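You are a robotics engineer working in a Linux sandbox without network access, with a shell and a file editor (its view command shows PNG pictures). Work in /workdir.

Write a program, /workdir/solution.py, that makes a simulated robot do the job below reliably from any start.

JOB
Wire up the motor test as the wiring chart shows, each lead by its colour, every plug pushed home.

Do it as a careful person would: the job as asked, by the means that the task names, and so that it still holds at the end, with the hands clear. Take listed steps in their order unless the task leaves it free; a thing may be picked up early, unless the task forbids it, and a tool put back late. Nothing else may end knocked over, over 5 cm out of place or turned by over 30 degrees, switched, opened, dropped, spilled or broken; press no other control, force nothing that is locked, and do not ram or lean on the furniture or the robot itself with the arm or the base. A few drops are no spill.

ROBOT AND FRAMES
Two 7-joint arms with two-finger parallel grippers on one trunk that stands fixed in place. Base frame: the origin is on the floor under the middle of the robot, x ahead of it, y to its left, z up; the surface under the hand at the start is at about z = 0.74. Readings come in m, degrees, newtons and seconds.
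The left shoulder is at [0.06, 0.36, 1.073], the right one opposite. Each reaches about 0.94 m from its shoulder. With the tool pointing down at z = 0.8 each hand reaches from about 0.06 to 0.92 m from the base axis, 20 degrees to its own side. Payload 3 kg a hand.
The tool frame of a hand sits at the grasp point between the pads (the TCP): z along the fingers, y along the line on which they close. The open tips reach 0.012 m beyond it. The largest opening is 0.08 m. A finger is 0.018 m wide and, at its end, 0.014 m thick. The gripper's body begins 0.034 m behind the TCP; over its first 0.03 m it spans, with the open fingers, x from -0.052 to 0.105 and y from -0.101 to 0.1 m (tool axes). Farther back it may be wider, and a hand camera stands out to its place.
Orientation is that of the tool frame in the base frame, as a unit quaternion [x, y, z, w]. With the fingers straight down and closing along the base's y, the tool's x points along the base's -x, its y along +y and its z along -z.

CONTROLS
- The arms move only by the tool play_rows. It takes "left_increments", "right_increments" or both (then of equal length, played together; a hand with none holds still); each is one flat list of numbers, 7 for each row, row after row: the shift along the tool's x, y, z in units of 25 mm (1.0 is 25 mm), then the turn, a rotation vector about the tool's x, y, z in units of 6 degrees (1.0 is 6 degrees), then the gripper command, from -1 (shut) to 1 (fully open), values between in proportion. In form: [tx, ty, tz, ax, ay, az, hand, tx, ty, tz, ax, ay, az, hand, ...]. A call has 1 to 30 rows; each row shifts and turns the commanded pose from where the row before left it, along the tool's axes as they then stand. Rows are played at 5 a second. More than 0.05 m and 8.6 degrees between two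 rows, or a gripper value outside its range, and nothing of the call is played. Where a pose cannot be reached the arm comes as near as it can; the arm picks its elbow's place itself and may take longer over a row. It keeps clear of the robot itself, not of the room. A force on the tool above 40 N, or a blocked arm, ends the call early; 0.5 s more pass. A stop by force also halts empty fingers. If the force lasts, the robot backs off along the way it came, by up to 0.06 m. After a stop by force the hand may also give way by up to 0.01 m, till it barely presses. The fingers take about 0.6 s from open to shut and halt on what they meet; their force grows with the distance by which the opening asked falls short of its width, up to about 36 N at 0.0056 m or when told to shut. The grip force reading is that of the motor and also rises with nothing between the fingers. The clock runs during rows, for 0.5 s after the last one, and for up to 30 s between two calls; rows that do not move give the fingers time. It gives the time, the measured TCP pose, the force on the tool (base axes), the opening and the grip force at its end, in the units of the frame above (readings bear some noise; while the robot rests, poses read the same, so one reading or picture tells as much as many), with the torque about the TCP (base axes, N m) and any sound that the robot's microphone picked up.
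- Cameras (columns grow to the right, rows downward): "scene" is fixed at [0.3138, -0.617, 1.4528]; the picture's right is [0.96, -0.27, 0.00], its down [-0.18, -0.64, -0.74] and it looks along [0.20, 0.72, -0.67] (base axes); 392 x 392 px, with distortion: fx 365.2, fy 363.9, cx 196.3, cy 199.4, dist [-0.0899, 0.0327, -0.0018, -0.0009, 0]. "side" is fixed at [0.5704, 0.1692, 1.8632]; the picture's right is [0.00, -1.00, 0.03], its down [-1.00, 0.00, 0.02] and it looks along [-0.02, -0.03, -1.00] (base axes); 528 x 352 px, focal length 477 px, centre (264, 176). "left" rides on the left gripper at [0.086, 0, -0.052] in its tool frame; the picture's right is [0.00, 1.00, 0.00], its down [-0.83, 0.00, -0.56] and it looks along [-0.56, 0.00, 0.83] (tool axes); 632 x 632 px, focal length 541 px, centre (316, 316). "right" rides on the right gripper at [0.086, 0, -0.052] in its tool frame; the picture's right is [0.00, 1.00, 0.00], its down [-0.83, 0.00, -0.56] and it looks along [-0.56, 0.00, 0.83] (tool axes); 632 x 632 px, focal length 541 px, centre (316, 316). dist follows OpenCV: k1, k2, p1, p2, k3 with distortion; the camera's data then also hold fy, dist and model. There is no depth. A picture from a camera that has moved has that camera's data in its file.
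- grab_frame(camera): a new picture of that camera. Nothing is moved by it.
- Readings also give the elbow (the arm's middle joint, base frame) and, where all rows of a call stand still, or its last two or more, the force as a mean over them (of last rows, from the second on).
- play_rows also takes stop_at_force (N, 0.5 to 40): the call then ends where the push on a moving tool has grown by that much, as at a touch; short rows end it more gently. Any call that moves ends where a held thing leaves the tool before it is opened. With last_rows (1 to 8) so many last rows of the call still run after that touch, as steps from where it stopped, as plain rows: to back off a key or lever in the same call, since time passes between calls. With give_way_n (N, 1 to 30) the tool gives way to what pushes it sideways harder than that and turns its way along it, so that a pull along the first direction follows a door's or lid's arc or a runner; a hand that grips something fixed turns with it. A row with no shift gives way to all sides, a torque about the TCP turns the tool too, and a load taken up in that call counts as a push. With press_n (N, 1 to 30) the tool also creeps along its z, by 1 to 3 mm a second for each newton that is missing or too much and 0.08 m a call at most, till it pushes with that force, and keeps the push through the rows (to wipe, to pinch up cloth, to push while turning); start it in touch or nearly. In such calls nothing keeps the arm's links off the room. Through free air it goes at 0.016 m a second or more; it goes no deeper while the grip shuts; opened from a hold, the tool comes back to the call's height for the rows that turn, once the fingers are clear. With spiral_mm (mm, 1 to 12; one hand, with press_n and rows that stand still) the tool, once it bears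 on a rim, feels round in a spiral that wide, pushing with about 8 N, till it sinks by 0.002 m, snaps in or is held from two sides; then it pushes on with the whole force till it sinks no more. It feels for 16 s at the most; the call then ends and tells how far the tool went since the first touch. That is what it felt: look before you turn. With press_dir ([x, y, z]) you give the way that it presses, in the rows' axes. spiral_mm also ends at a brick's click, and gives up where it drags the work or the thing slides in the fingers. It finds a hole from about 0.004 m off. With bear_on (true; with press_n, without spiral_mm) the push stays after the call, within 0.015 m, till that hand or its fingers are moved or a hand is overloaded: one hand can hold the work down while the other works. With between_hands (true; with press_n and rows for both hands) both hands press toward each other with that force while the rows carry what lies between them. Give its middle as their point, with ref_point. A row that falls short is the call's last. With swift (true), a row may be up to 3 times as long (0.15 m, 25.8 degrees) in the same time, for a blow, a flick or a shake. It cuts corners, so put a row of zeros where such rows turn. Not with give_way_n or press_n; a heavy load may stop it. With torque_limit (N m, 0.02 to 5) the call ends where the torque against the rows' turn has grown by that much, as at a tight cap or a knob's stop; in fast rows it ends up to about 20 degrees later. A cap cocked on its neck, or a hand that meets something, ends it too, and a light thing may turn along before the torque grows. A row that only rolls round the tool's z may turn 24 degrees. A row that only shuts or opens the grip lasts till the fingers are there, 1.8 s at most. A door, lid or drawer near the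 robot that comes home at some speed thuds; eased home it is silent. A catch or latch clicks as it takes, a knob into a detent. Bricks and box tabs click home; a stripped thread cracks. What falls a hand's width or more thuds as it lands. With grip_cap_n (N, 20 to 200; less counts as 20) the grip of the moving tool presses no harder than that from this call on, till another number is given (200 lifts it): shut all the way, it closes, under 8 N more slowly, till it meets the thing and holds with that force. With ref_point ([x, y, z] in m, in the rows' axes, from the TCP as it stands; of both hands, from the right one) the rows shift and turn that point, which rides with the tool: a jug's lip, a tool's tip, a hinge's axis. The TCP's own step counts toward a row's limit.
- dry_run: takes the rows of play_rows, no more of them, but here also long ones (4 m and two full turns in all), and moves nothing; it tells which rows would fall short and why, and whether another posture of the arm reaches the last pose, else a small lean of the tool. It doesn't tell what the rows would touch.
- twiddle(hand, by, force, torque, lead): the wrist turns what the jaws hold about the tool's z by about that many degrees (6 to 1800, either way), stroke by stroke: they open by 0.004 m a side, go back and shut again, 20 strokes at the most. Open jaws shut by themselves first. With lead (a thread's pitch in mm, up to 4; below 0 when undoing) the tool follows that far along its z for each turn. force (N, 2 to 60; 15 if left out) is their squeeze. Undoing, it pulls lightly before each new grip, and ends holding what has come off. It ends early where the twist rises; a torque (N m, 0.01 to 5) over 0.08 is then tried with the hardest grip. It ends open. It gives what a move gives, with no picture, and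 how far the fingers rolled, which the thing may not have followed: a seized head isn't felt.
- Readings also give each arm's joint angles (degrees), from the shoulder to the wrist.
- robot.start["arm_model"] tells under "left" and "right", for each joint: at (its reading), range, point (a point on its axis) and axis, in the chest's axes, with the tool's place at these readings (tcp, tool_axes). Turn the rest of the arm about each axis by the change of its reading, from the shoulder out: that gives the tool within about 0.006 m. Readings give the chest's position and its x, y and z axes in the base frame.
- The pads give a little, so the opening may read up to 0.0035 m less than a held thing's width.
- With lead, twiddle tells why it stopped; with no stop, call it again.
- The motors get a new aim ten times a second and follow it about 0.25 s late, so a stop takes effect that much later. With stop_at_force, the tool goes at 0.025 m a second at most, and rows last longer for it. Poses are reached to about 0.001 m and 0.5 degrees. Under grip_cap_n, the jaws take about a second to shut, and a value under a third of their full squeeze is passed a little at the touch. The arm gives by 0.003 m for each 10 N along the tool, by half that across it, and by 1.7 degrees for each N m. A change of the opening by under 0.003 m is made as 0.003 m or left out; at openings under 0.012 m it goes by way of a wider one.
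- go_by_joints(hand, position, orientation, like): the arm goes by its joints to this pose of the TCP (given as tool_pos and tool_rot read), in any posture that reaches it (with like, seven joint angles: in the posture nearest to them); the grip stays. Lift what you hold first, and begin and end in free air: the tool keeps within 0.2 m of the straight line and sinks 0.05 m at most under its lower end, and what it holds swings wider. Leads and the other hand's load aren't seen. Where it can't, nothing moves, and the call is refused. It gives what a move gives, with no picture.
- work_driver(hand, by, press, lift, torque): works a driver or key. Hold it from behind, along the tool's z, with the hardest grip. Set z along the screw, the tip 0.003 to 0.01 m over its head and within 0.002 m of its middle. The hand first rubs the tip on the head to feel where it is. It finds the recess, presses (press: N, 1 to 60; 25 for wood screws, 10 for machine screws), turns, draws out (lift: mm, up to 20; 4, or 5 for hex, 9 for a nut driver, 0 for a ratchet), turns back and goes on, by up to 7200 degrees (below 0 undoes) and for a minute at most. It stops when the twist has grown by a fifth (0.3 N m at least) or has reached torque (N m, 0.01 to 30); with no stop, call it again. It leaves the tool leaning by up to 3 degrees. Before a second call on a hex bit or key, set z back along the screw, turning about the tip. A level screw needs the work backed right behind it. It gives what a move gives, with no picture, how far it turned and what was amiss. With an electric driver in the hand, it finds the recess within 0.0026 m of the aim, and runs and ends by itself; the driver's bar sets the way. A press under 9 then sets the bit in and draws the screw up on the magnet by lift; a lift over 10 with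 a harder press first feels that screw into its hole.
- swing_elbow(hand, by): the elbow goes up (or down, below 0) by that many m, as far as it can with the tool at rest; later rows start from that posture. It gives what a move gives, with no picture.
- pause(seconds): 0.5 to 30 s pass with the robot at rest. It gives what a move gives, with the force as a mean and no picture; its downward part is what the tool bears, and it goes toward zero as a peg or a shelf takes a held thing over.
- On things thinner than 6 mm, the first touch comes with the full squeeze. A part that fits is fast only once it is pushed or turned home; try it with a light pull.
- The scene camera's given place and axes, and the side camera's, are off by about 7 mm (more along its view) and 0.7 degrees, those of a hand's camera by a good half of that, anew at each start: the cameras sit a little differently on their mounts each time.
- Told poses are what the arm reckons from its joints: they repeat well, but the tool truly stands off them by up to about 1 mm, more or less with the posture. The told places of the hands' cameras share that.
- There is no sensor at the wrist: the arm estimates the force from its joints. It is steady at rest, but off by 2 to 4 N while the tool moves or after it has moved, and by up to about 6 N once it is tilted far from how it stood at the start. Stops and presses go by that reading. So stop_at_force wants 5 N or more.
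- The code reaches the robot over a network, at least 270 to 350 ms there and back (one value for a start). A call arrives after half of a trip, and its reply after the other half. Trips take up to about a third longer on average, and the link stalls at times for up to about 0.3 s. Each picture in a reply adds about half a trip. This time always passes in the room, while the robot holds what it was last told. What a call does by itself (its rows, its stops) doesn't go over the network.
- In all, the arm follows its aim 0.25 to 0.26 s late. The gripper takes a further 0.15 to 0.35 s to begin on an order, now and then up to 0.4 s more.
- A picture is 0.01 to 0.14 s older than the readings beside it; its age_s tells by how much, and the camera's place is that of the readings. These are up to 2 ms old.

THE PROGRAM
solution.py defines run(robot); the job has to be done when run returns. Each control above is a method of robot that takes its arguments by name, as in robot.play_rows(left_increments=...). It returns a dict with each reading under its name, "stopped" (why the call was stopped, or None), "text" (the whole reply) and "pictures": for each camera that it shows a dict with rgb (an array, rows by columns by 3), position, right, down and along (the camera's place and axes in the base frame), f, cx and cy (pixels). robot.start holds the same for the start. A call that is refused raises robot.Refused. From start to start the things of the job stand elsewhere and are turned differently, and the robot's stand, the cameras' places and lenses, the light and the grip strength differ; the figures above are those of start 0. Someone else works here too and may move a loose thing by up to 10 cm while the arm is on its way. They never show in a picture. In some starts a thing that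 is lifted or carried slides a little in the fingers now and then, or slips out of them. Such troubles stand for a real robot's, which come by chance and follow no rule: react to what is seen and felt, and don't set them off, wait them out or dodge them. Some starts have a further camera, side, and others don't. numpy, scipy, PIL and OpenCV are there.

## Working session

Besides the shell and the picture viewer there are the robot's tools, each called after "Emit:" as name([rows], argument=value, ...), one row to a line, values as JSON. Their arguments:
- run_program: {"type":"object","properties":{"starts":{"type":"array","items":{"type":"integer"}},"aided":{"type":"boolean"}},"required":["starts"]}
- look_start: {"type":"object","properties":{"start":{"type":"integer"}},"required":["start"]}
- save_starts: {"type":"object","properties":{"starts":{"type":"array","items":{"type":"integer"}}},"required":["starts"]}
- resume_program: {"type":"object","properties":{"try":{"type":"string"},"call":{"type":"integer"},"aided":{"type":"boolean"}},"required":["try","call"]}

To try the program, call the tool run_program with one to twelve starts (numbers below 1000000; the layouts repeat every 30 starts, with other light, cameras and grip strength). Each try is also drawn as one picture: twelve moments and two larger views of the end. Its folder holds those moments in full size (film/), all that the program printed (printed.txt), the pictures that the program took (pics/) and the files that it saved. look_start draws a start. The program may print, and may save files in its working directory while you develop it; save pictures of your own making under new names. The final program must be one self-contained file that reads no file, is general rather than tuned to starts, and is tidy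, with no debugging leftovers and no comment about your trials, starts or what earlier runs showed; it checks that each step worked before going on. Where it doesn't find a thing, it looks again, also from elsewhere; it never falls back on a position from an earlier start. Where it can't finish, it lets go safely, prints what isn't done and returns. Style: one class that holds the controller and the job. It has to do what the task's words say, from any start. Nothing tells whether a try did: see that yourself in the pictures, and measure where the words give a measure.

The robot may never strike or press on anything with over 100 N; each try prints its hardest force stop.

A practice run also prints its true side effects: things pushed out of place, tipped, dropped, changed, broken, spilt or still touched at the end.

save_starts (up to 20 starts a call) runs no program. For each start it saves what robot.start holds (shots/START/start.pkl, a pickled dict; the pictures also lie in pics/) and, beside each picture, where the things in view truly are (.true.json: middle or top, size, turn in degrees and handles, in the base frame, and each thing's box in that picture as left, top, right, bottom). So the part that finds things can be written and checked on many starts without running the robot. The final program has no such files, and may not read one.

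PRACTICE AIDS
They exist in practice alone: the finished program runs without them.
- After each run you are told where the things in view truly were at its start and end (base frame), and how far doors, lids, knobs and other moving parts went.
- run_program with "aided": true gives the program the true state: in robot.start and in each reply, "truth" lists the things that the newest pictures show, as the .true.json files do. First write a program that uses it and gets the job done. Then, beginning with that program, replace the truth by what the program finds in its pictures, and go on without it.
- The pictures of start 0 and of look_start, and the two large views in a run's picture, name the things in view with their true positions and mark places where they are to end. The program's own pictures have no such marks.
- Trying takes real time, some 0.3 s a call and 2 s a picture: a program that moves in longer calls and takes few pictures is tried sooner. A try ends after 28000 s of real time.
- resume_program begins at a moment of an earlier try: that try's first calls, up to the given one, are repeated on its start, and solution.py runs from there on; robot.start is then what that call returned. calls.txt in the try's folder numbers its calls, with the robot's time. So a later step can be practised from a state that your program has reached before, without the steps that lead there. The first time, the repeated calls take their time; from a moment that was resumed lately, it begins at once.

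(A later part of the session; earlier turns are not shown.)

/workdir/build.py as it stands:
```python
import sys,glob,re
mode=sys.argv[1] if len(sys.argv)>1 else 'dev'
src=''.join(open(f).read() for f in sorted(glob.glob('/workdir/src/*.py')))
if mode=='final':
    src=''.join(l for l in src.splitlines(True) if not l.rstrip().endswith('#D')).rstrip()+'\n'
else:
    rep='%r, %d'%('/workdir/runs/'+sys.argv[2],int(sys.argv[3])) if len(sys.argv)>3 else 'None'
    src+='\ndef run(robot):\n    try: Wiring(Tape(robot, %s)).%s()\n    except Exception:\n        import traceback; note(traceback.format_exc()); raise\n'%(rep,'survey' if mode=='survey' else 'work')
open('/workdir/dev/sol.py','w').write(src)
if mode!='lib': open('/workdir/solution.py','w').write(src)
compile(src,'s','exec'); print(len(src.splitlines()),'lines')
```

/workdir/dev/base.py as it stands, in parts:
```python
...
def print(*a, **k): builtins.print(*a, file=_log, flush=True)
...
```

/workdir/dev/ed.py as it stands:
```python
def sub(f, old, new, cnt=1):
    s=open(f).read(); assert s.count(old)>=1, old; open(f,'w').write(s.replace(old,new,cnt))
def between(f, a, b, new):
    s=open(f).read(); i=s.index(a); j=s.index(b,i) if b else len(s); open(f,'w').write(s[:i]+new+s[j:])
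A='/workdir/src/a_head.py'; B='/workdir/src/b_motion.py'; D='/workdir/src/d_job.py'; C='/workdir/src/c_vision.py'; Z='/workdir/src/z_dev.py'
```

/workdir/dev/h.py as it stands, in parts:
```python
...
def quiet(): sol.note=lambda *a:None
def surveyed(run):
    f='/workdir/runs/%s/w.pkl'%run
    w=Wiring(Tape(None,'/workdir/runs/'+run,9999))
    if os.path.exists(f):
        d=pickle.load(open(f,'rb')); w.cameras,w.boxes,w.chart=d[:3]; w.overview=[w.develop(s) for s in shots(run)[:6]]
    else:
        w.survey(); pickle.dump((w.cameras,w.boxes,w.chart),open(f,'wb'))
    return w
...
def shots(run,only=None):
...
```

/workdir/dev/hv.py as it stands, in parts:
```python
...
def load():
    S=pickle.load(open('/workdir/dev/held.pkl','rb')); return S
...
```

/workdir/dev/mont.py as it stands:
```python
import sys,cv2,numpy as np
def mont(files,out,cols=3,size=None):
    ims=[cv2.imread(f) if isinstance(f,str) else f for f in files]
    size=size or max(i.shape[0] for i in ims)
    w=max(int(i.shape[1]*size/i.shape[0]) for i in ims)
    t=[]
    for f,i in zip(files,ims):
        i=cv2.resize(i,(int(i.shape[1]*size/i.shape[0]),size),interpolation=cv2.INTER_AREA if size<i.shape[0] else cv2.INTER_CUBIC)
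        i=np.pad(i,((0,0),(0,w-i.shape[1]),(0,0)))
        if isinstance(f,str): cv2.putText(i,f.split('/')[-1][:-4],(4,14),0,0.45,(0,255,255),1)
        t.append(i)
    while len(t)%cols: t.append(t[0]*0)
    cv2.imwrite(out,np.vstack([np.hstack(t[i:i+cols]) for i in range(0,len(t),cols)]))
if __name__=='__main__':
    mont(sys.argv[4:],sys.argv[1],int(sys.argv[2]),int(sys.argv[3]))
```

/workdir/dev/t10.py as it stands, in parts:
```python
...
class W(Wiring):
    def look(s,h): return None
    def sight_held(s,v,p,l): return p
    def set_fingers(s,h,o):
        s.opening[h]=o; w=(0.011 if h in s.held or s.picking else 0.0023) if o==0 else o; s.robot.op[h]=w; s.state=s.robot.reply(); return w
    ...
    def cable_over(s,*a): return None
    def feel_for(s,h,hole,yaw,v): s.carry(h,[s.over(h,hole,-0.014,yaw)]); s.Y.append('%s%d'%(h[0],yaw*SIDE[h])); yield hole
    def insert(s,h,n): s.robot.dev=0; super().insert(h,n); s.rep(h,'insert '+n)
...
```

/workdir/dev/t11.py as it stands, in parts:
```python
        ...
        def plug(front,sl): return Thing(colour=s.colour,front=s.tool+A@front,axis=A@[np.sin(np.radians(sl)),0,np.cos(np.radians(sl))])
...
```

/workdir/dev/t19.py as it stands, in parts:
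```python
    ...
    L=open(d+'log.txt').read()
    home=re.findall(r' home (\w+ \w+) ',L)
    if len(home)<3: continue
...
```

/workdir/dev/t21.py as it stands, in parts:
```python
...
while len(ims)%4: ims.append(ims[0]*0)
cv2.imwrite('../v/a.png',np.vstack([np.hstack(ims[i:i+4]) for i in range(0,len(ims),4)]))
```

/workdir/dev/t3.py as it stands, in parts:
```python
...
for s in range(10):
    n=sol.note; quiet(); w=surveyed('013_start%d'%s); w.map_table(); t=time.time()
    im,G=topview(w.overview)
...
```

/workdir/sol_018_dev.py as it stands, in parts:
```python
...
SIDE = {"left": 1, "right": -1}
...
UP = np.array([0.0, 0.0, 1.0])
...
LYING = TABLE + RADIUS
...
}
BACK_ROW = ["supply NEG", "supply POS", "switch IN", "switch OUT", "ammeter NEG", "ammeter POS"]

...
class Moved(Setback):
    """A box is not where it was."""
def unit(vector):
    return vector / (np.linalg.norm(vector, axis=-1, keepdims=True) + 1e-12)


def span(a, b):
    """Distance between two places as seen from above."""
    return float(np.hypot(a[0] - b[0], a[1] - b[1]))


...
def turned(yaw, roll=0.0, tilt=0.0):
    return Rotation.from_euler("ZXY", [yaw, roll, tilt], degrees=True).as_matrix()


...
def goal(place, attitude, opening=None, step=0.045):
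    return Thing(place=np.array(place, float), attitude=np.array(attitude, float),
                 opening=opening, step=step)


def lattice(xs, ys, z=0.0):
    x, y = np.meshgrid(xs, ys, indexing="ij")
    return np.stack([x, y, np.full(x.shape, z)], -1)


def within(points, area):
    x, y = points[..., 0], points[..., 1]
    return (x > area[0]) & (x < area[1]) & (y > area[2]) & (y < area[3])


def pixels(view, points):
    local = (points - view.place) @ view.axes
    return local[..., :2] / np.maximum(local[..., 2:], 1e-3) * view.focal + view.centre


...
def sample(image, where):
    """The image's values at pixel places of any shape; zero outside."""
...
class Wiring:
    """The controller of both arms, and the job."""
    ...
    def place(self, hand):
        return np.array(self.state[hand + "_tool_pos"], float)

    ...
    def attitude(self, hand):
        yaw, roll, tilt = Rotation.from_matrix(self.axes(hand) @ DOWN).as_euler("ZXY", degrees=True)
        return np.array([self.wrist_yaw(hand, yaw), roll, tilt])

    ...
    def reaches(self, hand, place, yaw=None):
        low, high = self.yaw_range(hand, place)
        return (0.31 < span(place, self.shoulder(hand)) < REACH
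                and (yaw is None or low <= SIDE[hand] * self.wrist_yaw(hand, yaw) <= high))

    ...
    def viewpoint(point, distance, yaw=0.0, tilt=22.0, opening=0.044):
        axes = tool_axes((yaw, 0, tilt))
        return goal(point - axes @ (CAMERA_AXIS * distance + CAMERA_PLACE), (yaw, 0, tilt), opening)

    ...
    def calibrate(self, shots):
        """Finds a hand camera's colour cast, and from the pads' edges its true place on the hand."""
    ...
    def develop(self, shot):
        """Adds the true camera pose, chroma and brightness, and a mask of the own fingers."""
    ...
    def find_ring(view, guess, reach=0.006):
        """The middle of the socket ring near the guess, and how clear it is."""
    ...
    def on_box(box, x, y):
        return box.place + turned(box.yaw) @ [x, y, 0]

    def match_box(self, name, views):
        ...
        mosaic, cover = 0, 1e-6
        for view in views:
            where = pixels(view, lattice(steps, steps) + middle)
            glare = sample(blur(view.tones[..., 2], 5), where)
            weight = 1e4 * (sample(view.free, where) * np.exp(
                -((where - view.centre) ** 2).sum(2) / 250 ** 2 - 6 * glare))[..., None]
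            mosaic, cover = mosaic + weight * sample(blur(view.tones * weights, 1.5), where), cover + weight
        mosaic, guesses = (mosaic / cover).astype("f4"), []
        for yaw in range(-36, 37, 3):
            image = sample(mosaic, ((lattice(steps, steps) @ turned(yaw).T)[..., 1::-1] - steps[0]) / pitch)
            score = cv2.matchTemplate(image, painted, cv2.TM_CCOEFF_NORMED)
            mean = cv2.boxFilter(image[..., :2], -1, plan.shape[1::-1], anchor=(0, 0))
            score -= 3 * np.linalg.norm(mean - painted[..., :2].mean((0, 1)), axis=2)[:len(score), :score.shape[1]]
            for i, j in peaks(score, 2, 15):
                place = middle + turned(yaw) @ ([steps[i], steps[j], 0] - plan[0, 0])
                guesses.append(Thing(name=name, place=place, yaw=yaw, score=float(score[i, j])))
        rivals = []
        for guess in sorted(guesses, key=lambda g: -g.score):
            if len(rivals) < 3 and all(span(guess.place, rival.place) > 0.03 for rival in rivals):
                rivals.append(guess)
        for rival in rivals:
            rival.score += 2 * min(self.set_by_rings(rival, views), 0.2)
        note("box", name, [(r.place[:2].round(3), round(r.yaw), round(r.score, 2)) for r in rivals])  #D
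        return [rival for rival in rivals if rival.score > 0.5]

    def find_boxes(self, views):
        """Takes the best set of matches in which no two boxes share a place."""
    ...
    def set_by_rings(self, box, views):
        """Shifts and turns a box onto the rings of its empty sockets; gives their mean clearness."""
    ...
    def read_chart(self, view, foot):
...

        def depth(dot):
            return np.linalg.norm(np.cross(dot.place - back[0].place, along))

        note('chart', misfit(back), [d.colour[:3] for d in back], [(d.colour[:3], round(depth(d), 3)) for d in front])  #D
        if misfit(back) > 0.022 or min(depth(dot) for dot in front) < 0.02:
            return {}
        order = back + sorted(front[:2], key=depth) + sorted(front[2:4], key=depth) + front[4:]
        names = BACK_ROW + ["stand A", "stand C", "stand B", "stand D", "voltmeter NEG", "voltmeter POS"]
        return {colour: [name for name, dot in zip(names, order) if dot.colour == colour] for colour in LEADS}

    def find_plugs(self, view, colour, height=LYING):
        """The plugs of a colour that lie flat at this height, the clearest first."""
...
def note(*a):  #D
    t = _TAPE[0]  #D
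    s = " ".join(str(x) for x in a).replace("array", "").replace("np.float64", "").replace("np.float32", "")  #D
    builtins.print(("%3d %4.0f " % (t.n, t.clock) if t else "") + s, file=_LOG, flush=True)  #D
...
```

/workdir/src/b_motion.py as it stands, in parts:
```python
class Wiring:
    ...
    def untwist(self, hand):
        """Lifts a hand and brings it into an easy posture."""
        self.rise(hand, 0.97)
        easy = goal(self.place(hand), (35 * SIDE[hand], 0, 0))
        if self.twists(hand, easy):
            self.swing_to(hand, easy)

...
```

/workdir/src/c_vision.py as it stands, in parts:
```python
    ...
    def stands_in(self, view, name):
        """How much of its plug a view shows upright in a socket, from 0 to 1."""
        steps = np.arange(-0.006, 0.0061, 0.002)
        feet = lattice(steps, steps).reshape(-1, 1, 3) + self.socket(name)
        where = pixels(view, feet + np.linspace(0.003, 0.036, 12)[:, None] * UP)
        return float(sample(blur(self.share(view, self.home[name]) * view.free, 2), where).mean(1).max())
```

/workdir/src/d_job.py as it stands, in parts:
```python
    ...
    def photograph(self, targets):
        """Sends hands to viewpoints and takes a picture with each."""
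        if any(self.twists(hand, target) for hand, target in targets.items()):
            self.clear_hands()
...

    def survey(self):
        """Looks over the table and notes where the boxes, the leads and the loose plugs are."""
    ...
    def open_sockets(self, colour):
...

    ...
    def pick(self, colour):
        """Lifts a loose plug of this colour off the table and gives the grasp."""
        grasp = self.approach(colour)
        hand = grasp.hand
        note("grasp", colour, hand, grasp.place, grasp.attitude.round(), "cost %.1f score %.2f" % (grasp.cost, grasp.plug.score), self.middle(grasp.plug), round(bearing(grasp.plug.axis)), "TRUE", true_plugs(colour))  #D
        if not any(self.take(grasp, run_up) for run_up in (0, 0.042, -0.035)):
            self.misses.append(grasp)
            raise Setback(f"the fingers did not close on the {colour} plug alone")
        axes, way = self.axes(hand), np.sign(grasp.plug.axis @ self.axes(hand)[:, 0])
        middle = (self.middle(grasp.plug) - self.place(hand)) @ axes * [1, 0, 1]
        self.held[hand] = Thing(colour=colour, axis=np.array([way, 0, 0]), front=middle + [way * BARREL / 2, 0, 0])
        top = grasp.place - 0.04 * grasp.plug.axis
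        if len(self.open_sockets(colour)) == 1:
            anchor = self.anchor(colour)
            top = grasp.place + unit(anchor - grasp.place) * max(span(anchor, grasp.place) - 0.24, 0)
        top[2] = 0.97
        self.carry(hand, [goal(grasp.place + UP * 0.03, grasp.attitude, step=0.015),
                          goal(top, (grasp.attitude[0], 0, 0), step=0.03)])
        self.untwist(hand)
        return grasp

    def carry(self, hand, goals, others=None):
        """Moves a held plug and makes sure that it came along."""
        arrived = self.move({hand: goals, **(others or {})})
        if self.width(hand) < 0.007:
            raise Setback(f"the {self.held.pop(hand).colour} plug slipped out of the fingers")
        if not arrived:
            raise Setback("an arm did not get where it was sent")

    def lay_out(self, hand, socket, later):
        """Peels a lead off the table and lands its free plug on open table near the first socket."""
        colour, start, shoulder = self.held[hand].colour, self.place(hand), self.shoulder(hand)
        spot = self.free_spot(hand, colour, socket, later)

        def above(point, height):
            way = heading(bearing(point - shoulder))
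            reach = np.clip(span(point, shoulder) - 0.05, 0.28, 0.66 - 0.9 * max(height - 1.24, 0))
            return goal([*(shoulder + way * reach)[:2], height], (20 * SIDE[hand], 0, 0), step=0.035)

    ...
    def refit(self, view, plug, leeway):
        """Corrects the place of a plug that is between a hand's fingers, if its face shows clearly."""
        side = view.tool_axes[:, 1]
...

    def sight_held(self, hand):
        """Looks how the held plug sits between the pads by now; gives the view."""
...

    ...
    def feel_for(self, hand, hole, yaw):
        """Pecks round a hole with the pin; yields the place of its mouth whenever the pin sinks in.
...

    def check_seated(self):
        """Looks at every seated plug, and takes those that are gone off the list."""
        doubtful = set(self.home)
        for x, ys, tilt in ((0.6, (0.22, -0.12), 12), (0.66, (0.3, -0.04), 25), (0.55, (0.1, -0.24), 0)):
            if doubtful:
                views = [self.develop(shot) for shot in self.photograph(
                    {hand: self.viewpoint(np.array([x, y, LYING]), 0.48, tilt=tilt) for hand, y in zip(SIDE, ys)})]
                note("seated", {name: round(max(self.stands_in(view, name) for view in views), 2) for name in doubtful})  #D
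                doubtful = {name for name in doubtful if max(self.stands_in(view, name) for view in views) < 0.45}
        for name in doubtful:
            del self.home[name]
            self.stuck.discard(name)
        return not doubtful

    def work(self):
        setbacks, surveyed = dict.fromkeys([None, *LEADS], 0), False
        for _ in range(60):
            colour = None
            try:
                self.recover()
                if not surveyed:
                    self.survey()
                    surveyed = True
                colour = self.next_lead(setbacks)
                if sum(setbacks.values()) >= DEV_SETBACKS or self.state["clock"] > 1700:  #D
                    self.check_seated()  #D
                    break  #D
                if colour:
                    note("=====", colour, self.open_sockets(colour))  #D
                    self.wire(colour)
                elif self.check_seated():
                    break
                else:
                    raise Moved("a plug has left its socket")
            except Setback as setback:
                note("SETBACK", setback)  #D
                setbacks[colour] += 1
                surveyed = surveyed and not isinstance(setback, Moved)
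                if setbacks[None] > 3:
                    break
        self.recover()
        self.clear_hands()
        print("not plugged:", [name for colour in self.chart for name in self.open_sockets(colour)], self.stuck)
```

View /workdir/v/a.png

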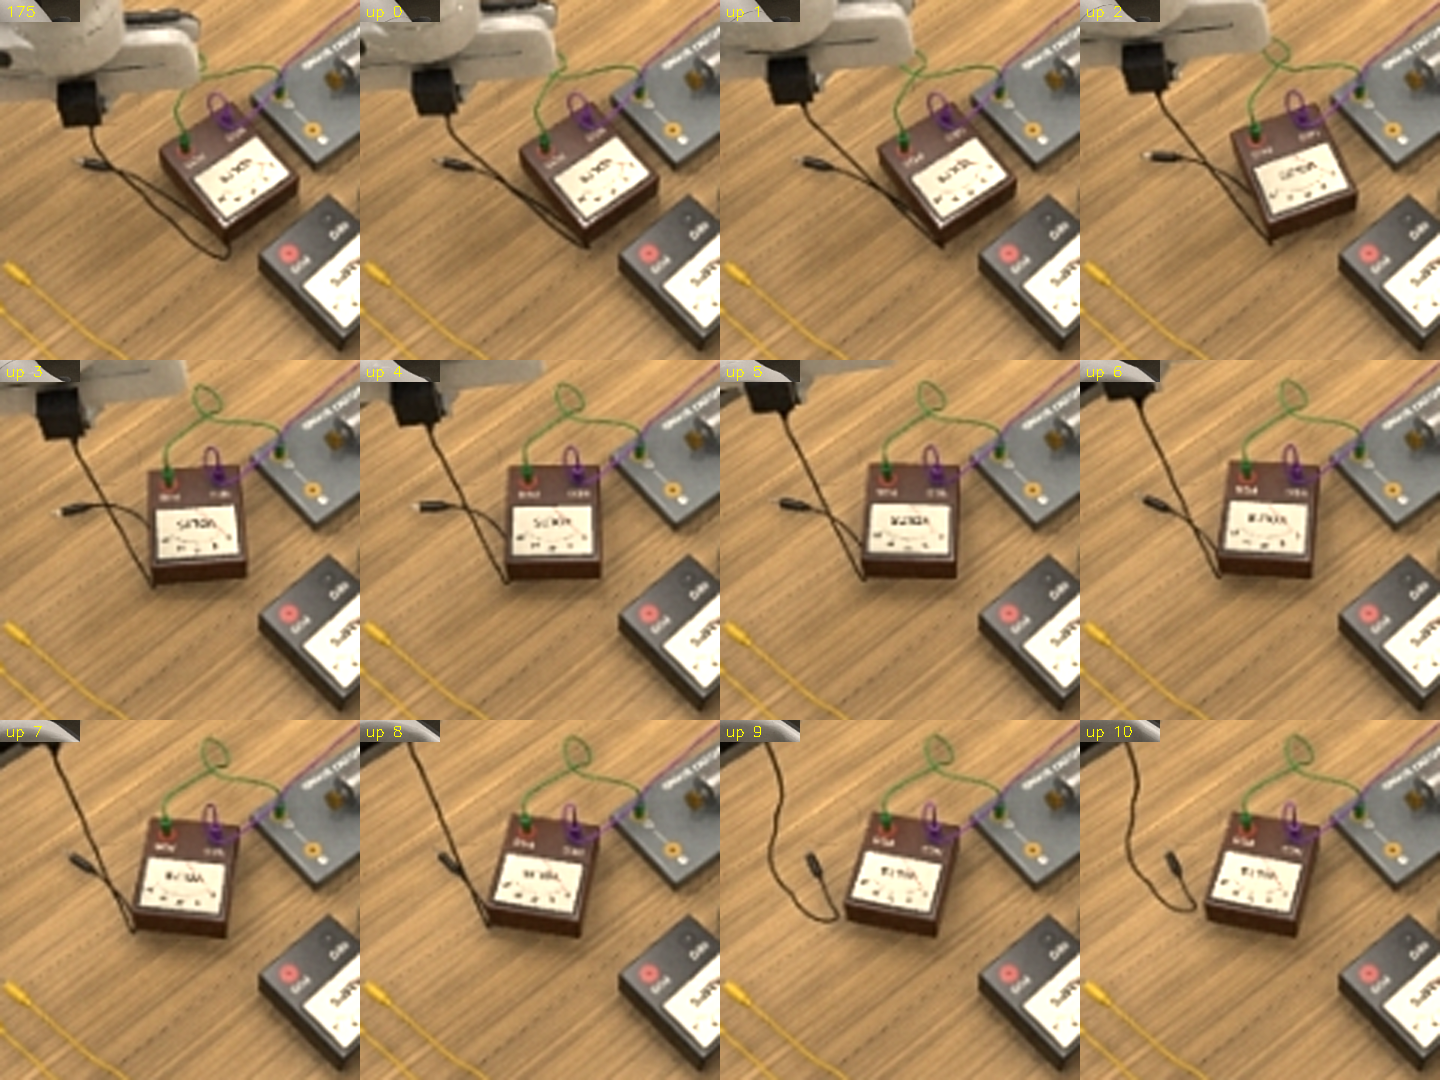

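```bash
cd /workdir/dev; ls ../shots | tr '\n' ' '; ls ../runs | tr '\n' ' '; python3 - <<'EOF'
from h import *
import json,glob
S=pickle.load(open('boxes.pkl','rb'))
for k,b in S.items(): print(k,b['voltmeter'].place[:2].round(3),round(b['voltmeter'].yaw))
print(open(glob.glob('../shots/3/pics/*scene.true.json')[0]).read()[:700])
EOF
```

```text
0 1 10 11 12 13 14 15 16 17 18 19 2 20 21 22 23 24 25 26 27 28 29 3 4 5 6 7 8 9 003_start0 004_start0 005_start0 006_start0 007_start0 008_start0 008_start13 008_start16 008_start17 008_start21 008_start6 009_start0 010_start0 011_start0 012_start0 012_start1 012_start2 012_start3 012_start4 012_start5 012_start6 012_start7 012_start8 012_start9 013_start0 013_start1 013_start2 013_start3 013_start4 013_start5 013_start6 013_start7 013_start8 013_start9 014_start0 014_start3 014_start6 015_start3 016_start3 017_start1 017_start2 017_start3 017_start6 018_start0 018_start1 018_start3 018_start7 019_start3 020_start3 021_start3 0 [ 0.505 -0.046] -14
1 [ 0.529 -0.107] 1
2 [ 0.575 -0.085] -7
3 [ 0.518 -0.167] -4
4 [ 0.561 -0.053] 11
5 [ 0.522 -0.212] -1
6 [ 0.468 -0.021] 0
7 [ 0.576 -0.11 ] 11
8 [ 0.465 -0.11 ] 6
9 [ 0.498 -0.189] -2
{"time_s": 0.0, "things": [{"name": "red lead", "centre": [0.737, 0.339, 0.743], "corners": [[0.828, 0.347, 0.742], [0.824, 0.377, 0.742], [0.627, 0.332, 0.746], [0.634, 0.294, 0.746]], "top_z": 0.746, "box": [300, 177, 353, 209]}, {"name": "red plug", "centre": [0.604, 0.328, 0.746], "size": [0.012, 0.012, 0.05], "yaw": -81.0, "tilt": 90, "foot_top_z": [0.74, 0.752], "box": [294, 171, 305, 178]}, {"name": "red plug", "centre": [0.612, 0.289, 0.746], "size": [0.012, 0.012, 0.05], "yaw": -77.0, "tilt": 90, "foot_top_z": [0.74, 0.752], "box": [289, 177, 300, 184]}, {"name": "yellow lead", "centre": [0.63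, -0.406, 0.742], "corners": [[0.727, -0.4, 0.742], [0.722, -0.372, 0.742], [0.518, -0.409,
```

```bash
cd /workdir; python3 - <<'EOF'
import cv2,numpy as np,glob,pickle
o=[]
for k in range(30):
    st=pickle.load(open('shots/%d/start.pkl'%k,'rb')); p=st['pictures']['scene']
    A=np.array([p[x] for x in ('right','down','along')]).T
    X,Y=np.meshgrid(np.arange(0.8,0.38,-0.0016),np.arange(0.08,-0.42,-0.0019),indexing='ij')
    L=(np.stack([X,Y,X*0+0.742],-1)-p['position'])@A; u=L[...,:2]/L[...,2:]
    d=p.get('dist',[0]*5); r2=(u**2).sum(-1,keepdims=True); u=u*(1+d[0]*r2+d[1]*r2**2)*p['f']+[p['cx'],p['cy']]
    im=cv2.remap(p['rgb'][...,::-1].copy(),u.astype('f4'),None,cv2.INTER_CUBIC); im=np.clip(im*(110/np.median(im)),0,255).astype('u1')
    cv2.putText(im,str(k),(5,16),0,0.5,(0,255,255),1); o.append(im)
cv2.imwrite('v/a.png',np.vstack([np.hstack(o[k:k+6]) for k in range(0,30,6)]))
EOF
```

```text
(no output)
```

View /workdir/v/a.png

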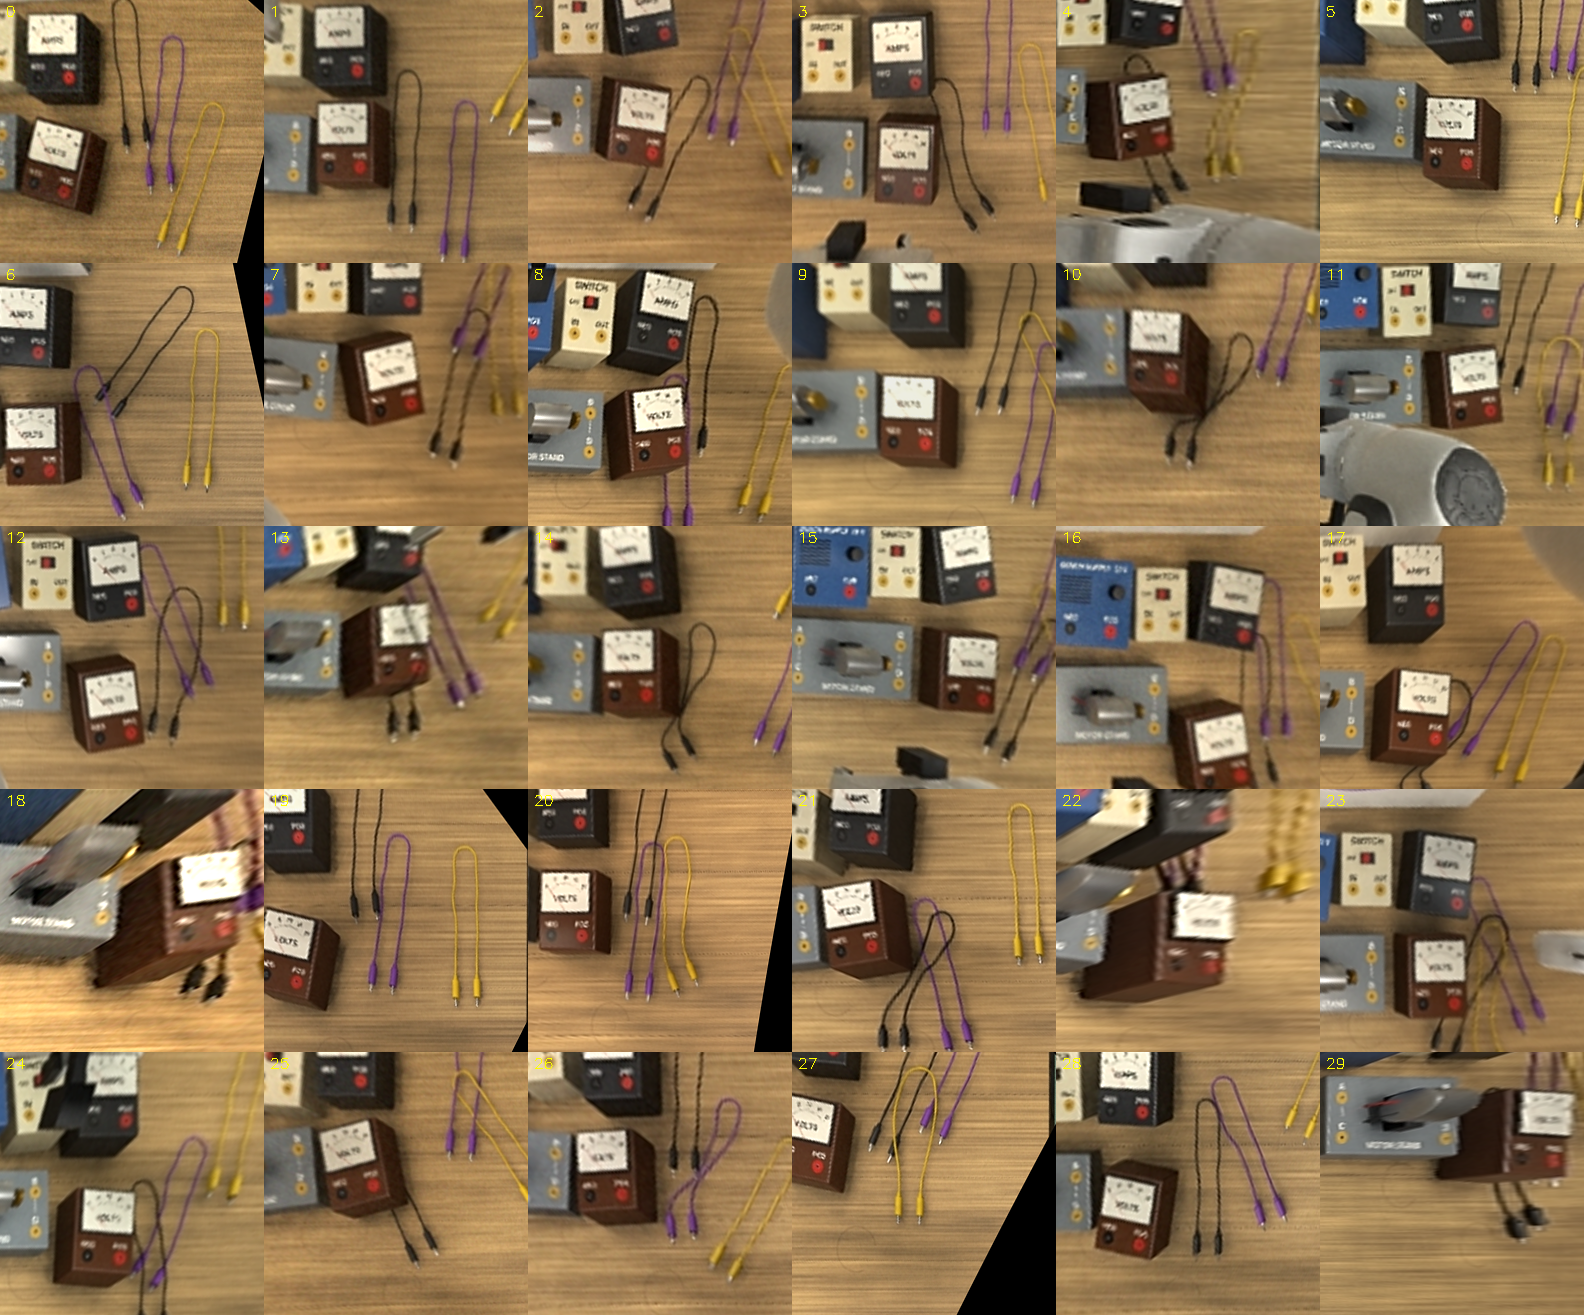

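```bash
cd /workdir/dev; cat > t22.py <<'EOF'
from h import *
quiet()
S=pickle.load(open('boxes.pkl','rb')); o=[]
for k in range(10):
    ss=shots('013_start%d'%k); w=Wiring.__new__(Wiring); w.cameras={'right':w.calibrate([s for s in ss[:6] if s.hand=='right'])}
    v=w.develop(ss[1]); b=S[k]['voltmeter']
    G=lattice(np.arange(0.19,-0.09,-0.0007),np.arange(0.05,-0.17,-0.0007))@turned(b.yaw).T+[*b.place[:2],0.742]
    im=np.clip(sample(v.rgb,pixels(v,G))*1.3,0,255).astype('u1')[...,::-1].copy(); cv2.putText(im,str(k),(5,16),0,0.5,(0,255,255),1); o.append(im)
cv2.imwrite('../v/a.png',np.vstack([np.hstack(o[:5]),np.hstack(o[5:])]))
EOF
python3 t22.py
```

```text
(no output)
```

View /workdir/v/a.png

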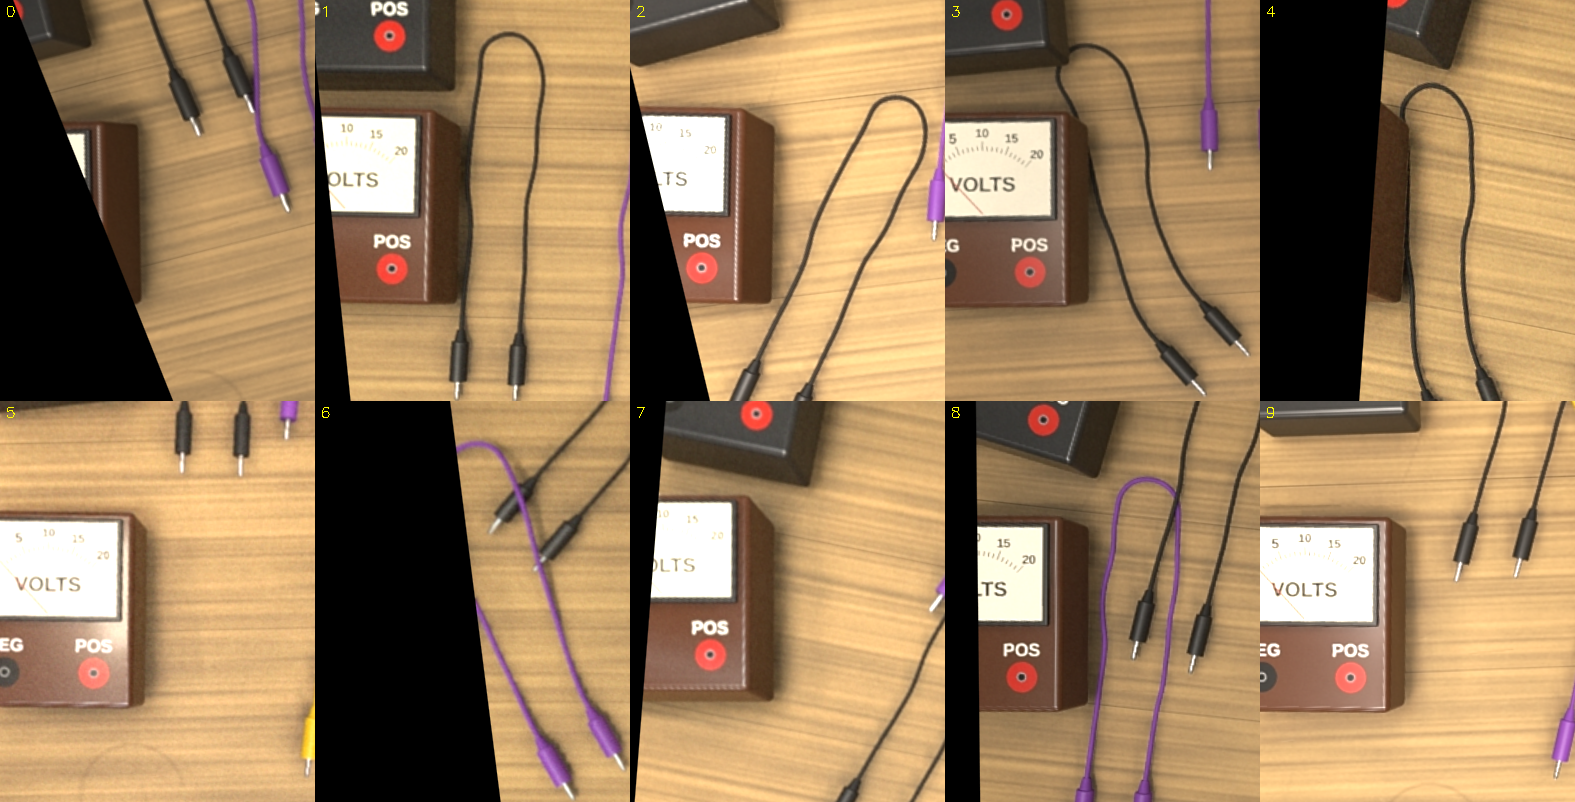

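```bash
cd /workdir/dev; cat > e41.py <<'EOF'
from ed import *
sub(D, '''        top = grasp.place - 0.04 * grasp.plug.axis
        if len(self.open_sockets(colour)) == 1:
            anchor = self.anchor(colour)
            top = grasp.place + unit(anchor - grasp.place) * max(span(anchor, grasp.place) - 0.24, 0)
        top[2] = 0.97
        self.carry(hand, [goal(grasp.place + UP * 0.03, grasp.attitude, step=0.015),
                          goal(top, (grasp.attitude[0], 0, 0), step=0.03)])
        self.untwist(hand)
        return grasp
''', '''        self.carry(hand, [goal(grasp.place + UP * 0.03, grasp.attitude, step=0.015),
                          goal([*self.lifting_spot(grasp)[:2], 0.97], (grasp.attitude[0], 0, 0), step=0.03)])
        self.untwist(hand)
        return grasp

    def lifting_spot(self, grasp):
        """Where to lift a plug so that its cable drags no box along.

        A cable that touches the light voltmeter may lie under its edge and is drawn out sideways.
        """
        colour, meter = grasp.plug.colour, self.boxes["voltmeter"]
        if len(self.open_sockets(colour)) == 1:
            way = self.anchor(colour) - grasp.place
            return grasp.place + unit(way) * max(span(way, (0, 0)) - 0.24, 0)
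        cable = (self.cables.get(colour, np.zeros((0, 3))) - meter.place) @ turned(meter.yaw)
        outside = self.on_box(meter, 0.1, -0.2)
        if (within(cable, (-0.01, 0.11, -0.066, -0.04)).any() and span(outside, grasp.place) < 0.3
                and self.reaches(grasp.hand, outside, grasp.attitude[0])):
            note("outward")  #D
            return outside
        return grasp.place - 0.04 * grasp.plug.axis
''')
sub(C, '''        for yaw in range(-36, 37, 3):
''', '''        for yaw in range(-90, 91, 3) if name in self.boxes else range(-36, 37, 3):
''')
sub(C, '''            rival.score += 2 * min(self.set_by_rings(rival, views), 0.2)
''', '''            rival.score += 2 * min(self.set_by_rings(rival, views), 0.2)
            if name in self.boxes:
                rival.score -= min(span(rival.place, self.boxes[name].place), 0.2)
''')
between(D, '''    def check_seated(self''', '''    def work(self''', '''    def check_seated(self):
        """Looks at every seated plug, and takes those that are gone off the list."""
        def unseen(names, views):
            note("seated", {name: round(max(self.stands_in(view, name) for view in views), 2) for name in names})  #D
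            return [name for name in names if all(self.stands_in(view, name) < 0.45 for view in views)]

        gone = unseen(self.home, [self.develop(shot) for shot in self.photograph(
            {hand: self.viewpoint(np.array([0.6, y, LYING]), 0.48, tilt=12) for hand, y in zip(SIDE, (0.22, -0.12))})])
        if gone:
            self.survey()
            gone = unseen(gone, self.overview)
        for name in gone:
            del self.home[name]
            self.stuck.discard(name)
        return not gone

''')
sub(D, '''                elif self.check_seated():
                    break
                else:
                    raise Moved("a plug has left its socket")
''', '''                elif self.check_seated():
                    break
''')
sub(D, '''                surveyed = surveyed and not isinstance(setback, Moved)
''', '''                if isinstance(setback, Moved) or setbacks[colour] % 2 == 0:
                    surveyed = False
''')
EOF
python3 e41.py && cd .. && python3 build.py lib && cd dev && python3 - <<'EOF'
s=open('t10.py').read()
s=s.replace("    def sight_held(s,v,p,l): return p\n","    def sight_held(s,h): return None\n    def refit(s,v,p,l): return p\n    def find_ring(s,v,g,r): return g,1\n    def find_plugs(s,v,c): return [Thing(front=s.laid[c])]\n    def check_seated(s): return True\n")
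s=s.replace("def feel_for(s,h,hole,yaw,v)","def feel_for(s,h,hole,yaw)")
open('t10.py','w').write(s)
EOF
sed -i 's/or self.state\["clock"\] > 1700/or self.state["clock"] > 1900/' ../src/d_job.py; timeout 500 python3 t10.py 1 2>&1 | cut -c1-250 | tail -30
```

```text
1544 lines
not plugged: [] set()
0 627 [('sD', 'l-160'), ('vPOS', 'r-180'), ('sC', 'l79'), ('vNEG', 'l-180'), ('sA', 'l-153'), ('sNEG', 'l-177'), ('sB', 'r-135'), ('aNEG', 'l-180'), ('sIN', 'r-180'), ('sPOS', 'l-178'), ('aPOS', 'r-180'), ('sOUT', 'r-180')]
not plugged: [] set()
1 582 [('vPOS', 'r-200'), ('sD', 'r-195'), ('sC', 'l-196'), ('vNEG', 'l-180'), ('sA', 'r-200'), ('sNEG', 'l-181'), ('sB', 'l-105'), ('aNEG', 'r-180'), ('sPOS', 'l-182'), ('sIN', 'l-195'), ('aPOS', 'r-182'), ('sOUT', 'r-180')]
   pick right {'left': 999, 'right': 58} q6 [0.43 0.08 0.76] [ 50  37   0 119   0  25  43] dev 0.11
not plugged: [] set()
2 584 [('vPOS', 'r-180'), ('sD', 'r-200'), ('sC', 'l-193'), ('vNEG', 'l-180'), ('sA', 'l-157'), ('sNEG', 'l-179'), ('sB', 'l-105'), ('aNEG', 'r-179'), ('sPOS', 'l-180'), ('sIN', 'l-195'), ('aPOS', 'r-179'), ('sOUT', 'r-180')]
not plugged: [] set()
3 578 [('vPOS', 'r-191'), ('sD', 'r-195'), ('vNEG', 'r-180'), ('sC', 'l-195'), ('sA', 'l-155'), ('sNEG', 'l-181'), ('sB', 'l-105'), ('aNEG', 'r-177'), ('sIN', 'r-180'), ('sPOS', 'l-180'), ('sOUT', 'l-180'), ('aPOS', 'r-177')]
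   pick left {'left': 19, 'right': 46} q7 [ 0.51 -0.24  0.93] [ 53  44   0  73   0  63 100] dev 0.18
not plugged: [] set()
4 769 [('sD', 'l-160'), ('vPOS', 'l-180'), ('sC', 'l-114'), ('vNEG', 'l-180'), ('sA', 'l-152'), ('sNEG', 'l-181'), ('sB', 'l-105'), ('aNEG', 'r-180'), ('sPOS', 'l-181'), ('sIN', 'l-188'), ('aPOS', 'r-178'), ('sOUT', 'l-180')]
   pick right {'left': 999, 'right': 22} q7 [0.32 0.21 0.93] [ 65  23   0 109   0  48  97] dev 0.16
not plugged: [] set()
5 610 [('sD', 'l-165'), ('vPOS', 'r-176'), ('sC', 'l-195'), ('vNEG', 'r-177'), ('sA', 'r-200'), ('sNEG', 'l-178'), ('sB', 'r-140'), ('aNEG', 'r-176'), ('sIN', 'r-180'), ('sPOS', 'l-180'), ('aPOS', 'r-182'), ('sOUT', 'r-182')]
   insert voltmeter NEG left {'left': 54, 'right': 999} q4 [0.47 0.01 0.86] [  41   17    0  130    0   33 -139] dev 0.21
not plugged: [] set()
6 573 [('sD', 'l-160'), ('vPOS', 'l-180'), ('sC', 'l-110'), ('vNEG', 'l-180'), ('sA', 'l-154'), ('sNEG', 'l-177'), ('sB', 'r-140'), ('aNEG', 'l-180'), ('sPOS', 'l-178'), ('sIN', 'l-196'), ('sOUT', 'l-180'), ('aPOS', 'l-180')]
   pick right {'left': 999, 'right': 53} q6 [0.36 0.09 0.76] [ 56  33   0 127   0  20  51] dev 0.11
not plugged: [] set()
7 621 [('vPOS', 'r-180'), ('sD', 'l-165'), ('sC', 'l-118'), ('vNEG', 'r-180'), ('sA', 'l-162'), ('sNEG', 'l-180'), ('sB', 'l-110'), ('aNEG', 'r-179'), ('sPOS', 'l-180'), ('sIN', 'l-160'), ('aPOS', 'r-180'), ('sOUT', 'r-180')]
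   pick left {'left': 42, 'right': 999} q4 [0.52 0.49 0.86] [-16  11   0 142   0  27   5] dev 0.11
not plugged: [] set()
8 585 [('sD', 'l-165'), ('vPOS', 'l-180'), ('sC', 'l-194'), ('vNEG', 'l-180'), ('sA', 'r-200'), ('sNEG', 'l-177'), ('sB', 'l-105'), ('aNEG', 'l-180'), ('sIN', 'r-180'), ('sPOS', 'l-178'), ('sOUT', 'l-180'), ('aPOS', 'r-178')]
not plugged: [] set()
9 570 [('vPOS', 'r-180'), ('sD', 'l-160'), ('vNEG', 'r-180'), ('sC', 'r-165'), ('sA', 'r-115'), ('sNEG', 'l-179'), ('sB', 'r-145'), ('aNEG', 'r-178'), ('sIN', 'r-180'), ('sPOS', 'r-185'), ('aPOS', 'r-178'), ('sOUT', 'r-178')]
```

```bash
cd /workdir/dev; cat > t23.py <<'EOF'
from h import *
import re,time
quiet()
chart={'black':['supply NEG','stand A'],'red':['supply POS','switch IN'],'yellow':['switch OUT','ammeter POS'],'blue':['ammeter NEG','stand B'],'purple':['stand C','voltmeter NEG'],'green':['stand D','voltmeter POS']}
col={n:c for c,ns in chart.items() for n in ns}
for run in ['018_start0','018_start3','018_start7','017_start6']:
    d='/workdir/runs/%s/'%run
    home=re.findall(r' home (\w+ \w+) ',open(d+'log.txt').read())
    ss=shots(run); w=Wiring.__new__(Wiring); w.cameras,w.boxes,_=pickle.load(open(d+'w.pkl','rb'))[:3]
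    w.home={n:col[n] for n in home}; vs=[w.develop(s) for s in ss[-2:]]; old=dict(w.boxes); t=time.time()
    print(run,w.find_boxes(vs),round(time.time()-t,1),[(n,round(span(b.place,old[n].place)*1000),round(b.yaw-old[n].yaw),round(b.score,2)) for n,b in w.boxes.items()])
    print('   ',' '.join('%s:%.2f'%(n[0]+n.split()[1][0],max(w.stands_in(v,n) for v in vs)) for n in w.home))
EOF
python3 t23.py; cd ..; python3 build.py dev
```

```text
018_start0 False 10.4 [('supply', 0, 0, 0.88), ('switch', 0, 0, 1.34), ('ammeter', 0, 0, 1.31), ('voltmeter', 0, 0, 1.24), ('stand', 0, 0, 0.98)]
    sD:0.97 vP:0.92 vN:0.98 sC:0.98 sA:0.97 sN:0.91 sB:0.98 aN:0.99 sP:0.95 sI:0.72 aP:0.97 sO:0.57
018_start3 False 10.0 [('supply', 0, 0, 0.88), ('switch', 0, 0, 1.3), ('ammeter', 0, 0, 1.32), ('voltmeter', 0, 0, 1.23), ('stand', 0, 0, 0.99)]
    sD:0.96 vP:0.00 vN:0.73 sC:0.98 sA:0.99 sN:0.96 sB:0.98 aN:0.99 sP:0.95 sI:0.95 aP:0.97 sO:0.98
018_start7 False 10.1 [('supply', 0, 0, 0.89), ('switch', 0, 0, 1.29), ('ammeter', 0, 0, 1.26), ('voltmeter', 0, 0, 1.15), ('stand', 0, 0, 0.96)]
    sD:0.94 vP:0.00 vN:0.00
017_start6 False 9.7 [('supply', 0, 0, 0.89), ('switch', 0, 0, 1.3), ('ammeter', 0, 0, 1.33), ('voltmeter', 0, 0, 1.23), ('stand', 0, 0, 1.06)]
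    sD:0.95 vP:0.90 sA:0.98 sN:0.93
1544 lines
```

```bash
cd /workdir/dev; sed -i 's/^quiet()/sol.note=lambda *a: print(*a)/' t23.py; python3 t23.py | sed 's/array//g' | cut -c1-170
```

```text
box supply [(([0.677, 0.21 ]), 3, 0.34), (([0.662, 0.177]), 78, 0.08), (([0.631, 0.218]), -6, 0.02)]
box switch [(([0.689, 0.033]), -33, 0.39), (([ 0.621, -0.066]), -21, 0.27), (([0.485, 0.257]), -12, 0.22)]
box ammeter [(([ 0.675, -0.049]), -3, 0.79), (([0.909, 0.054]), 81, 0.4), (([0.733, 0.025]), -69, 0.49)]
box voltmeter [(([ 0.538, -0.001]), -60, 0.61), (([0.569, 0.007]), -87, 0.53), (([0.713, 0.118]), -30, 0.38)]
box stand [(([0.909, 0.453]), 15, 0.24), (([0.855, 0.44 ]), 15, 0.22), (([0.877, 0.466]), -81, 0.22)]
018_start0 False 10.4 [('supply', 0, 0, 0.88), ('switch', 0, 0, 1.34), ('ammeter', 0, 0, 1.31), ('voltmeter', 0, 0, 1.24), ('stand', 0, 0, 0.98)]
    sD:0.97 vP:0.92 vN:0.98 sC:0.98 sA:0.97 sN:0.91 sB:0.98 aN:0.99 sP:0.95 sI:0.72 aP:0.97 sO:0.57
box supply [(([0.674, 0.105]), 3, 0.18), (([0.643, 0.077]), 78, 0.09), (([0.622, 0.116]), -6, 0.0)]
box switch [(([ 0.718, -0.074]), 48, 0.46), (([0.489, 0.151]), -33, 0.25), (([0.686, 0.458]), 24, 0.23)]
box ammeter [(([ 0.754, -0.005]), -15, 0.5), (([ 0.676, -0.161]), 0, 0.65), (([ 0.776, -0.027]), -75, 0.44)]
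box voltmeter [(([0.793, 0.291]), -87, 0.4), (([0.7  , 0.017]), -3, 0.39), (([0.823, 0.292]), -87, 0.37)]
box stand [(([ 0.87 , -0.311]), -27, 0.23), (([ 0.897, -0.362]), 84, 0.22), (([0.902, 0.461]), -84, 0.22)]
018_start3 False 10.0 [('supply', 0, 0, 0.88), ('switch', 0, 0, 1.3), ('ammeter', 0, 0, 1.32), ('voltmeter', 0, 0, 1.23), ('stand', 0, 0, 0.99)]
    sD:0.96 vP:0.00 vN:0.73 sC:0.98 sA:0.99 sN:0.96 sB:0.98 aN:0.99 sP:0.95 sI:0.95 aP:0.97 sO:0.98
box supply [(([0.739, 0.168]), 3, 0.74), (([0.706, 0.135]), 87, 0.44), (([0.685, 0.168]), 3, -0.04)]
box switch [(([ 0.722, -0.186]), 69, 0.21), (([ 0.696, -0.167]), 33, 0.22), (([ 0.686, -0.137]), -6, 0.24)]
box ammeter [(([ 0.738, -0.11 ]), 0, 1.17), (([ 0.711, -0.131]), 75, 0.63), (([ 0.747, -0.08 ]), -21, 0.41)]
box voltmeter [(([ 0.738, -0.111]), 0, 0.49), (([0.471, 0.064]), 90, 0.39), (([ 0.884, -0.226]), 84, 0.37)]
box stand [(([ 0.877, -0.368]), 81, 0.03), (([0.875, 0.465]), -81, 0.02), (([0.933, 0.443]), 12, 0.01)]
018_start7 False 10.0 [('supply', 0, 0, 0.89), ('switch', 0, 0, 1.29), ('ammeter', 0, 0, 1.26), ('voltmeter', 0, 0, 1.15), ('stand', 0, 0, 0.96)]
    sD:0.94 vP:0.00 vN:0.00
box supply [(([0.639, 0.272]), 3, 0.69), (([0.611, 0.256]), 57, 0.32), (([0.668, 0.259]), -51, 0.28)]
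box switch [(([0.646, 0.123]), -1, 1.23), (([0.664, 0.163]), -48, 0.85), (([0.664, 0.082]), 48, 0.76)]
box ammeter [(([ 0.648, -0.003]), -2, 1.26), (([0.864, 0.044]), -36, 0.33), (([0.657, 0.028]), -24, 0.41)]
box voltmeter [(([0.5  , 0.042]), -60, 0.49), (([ 0.647, -0.002]), -3, 0.46), (([0.474, 0.023]), -33, 0.44)]
box stand [(([0.516, 0.198]), 1, 0.85), (([ 0.929, -0.344]), -12, 0.06), (([0.87 , 0.411]), 27, 0.05)]
017_start6 False 10.1 [('supply', 0, 0, 0.89), ('switch', 0, 0, 1.3), ('ammeter', 0, 0, 1.33), ('voltmeter', 0, 0, 1.23), ('stand', 0, 0, 1.06)]
    sD:0.95 vP:0.90 sA:0.98 sN:0.93
```

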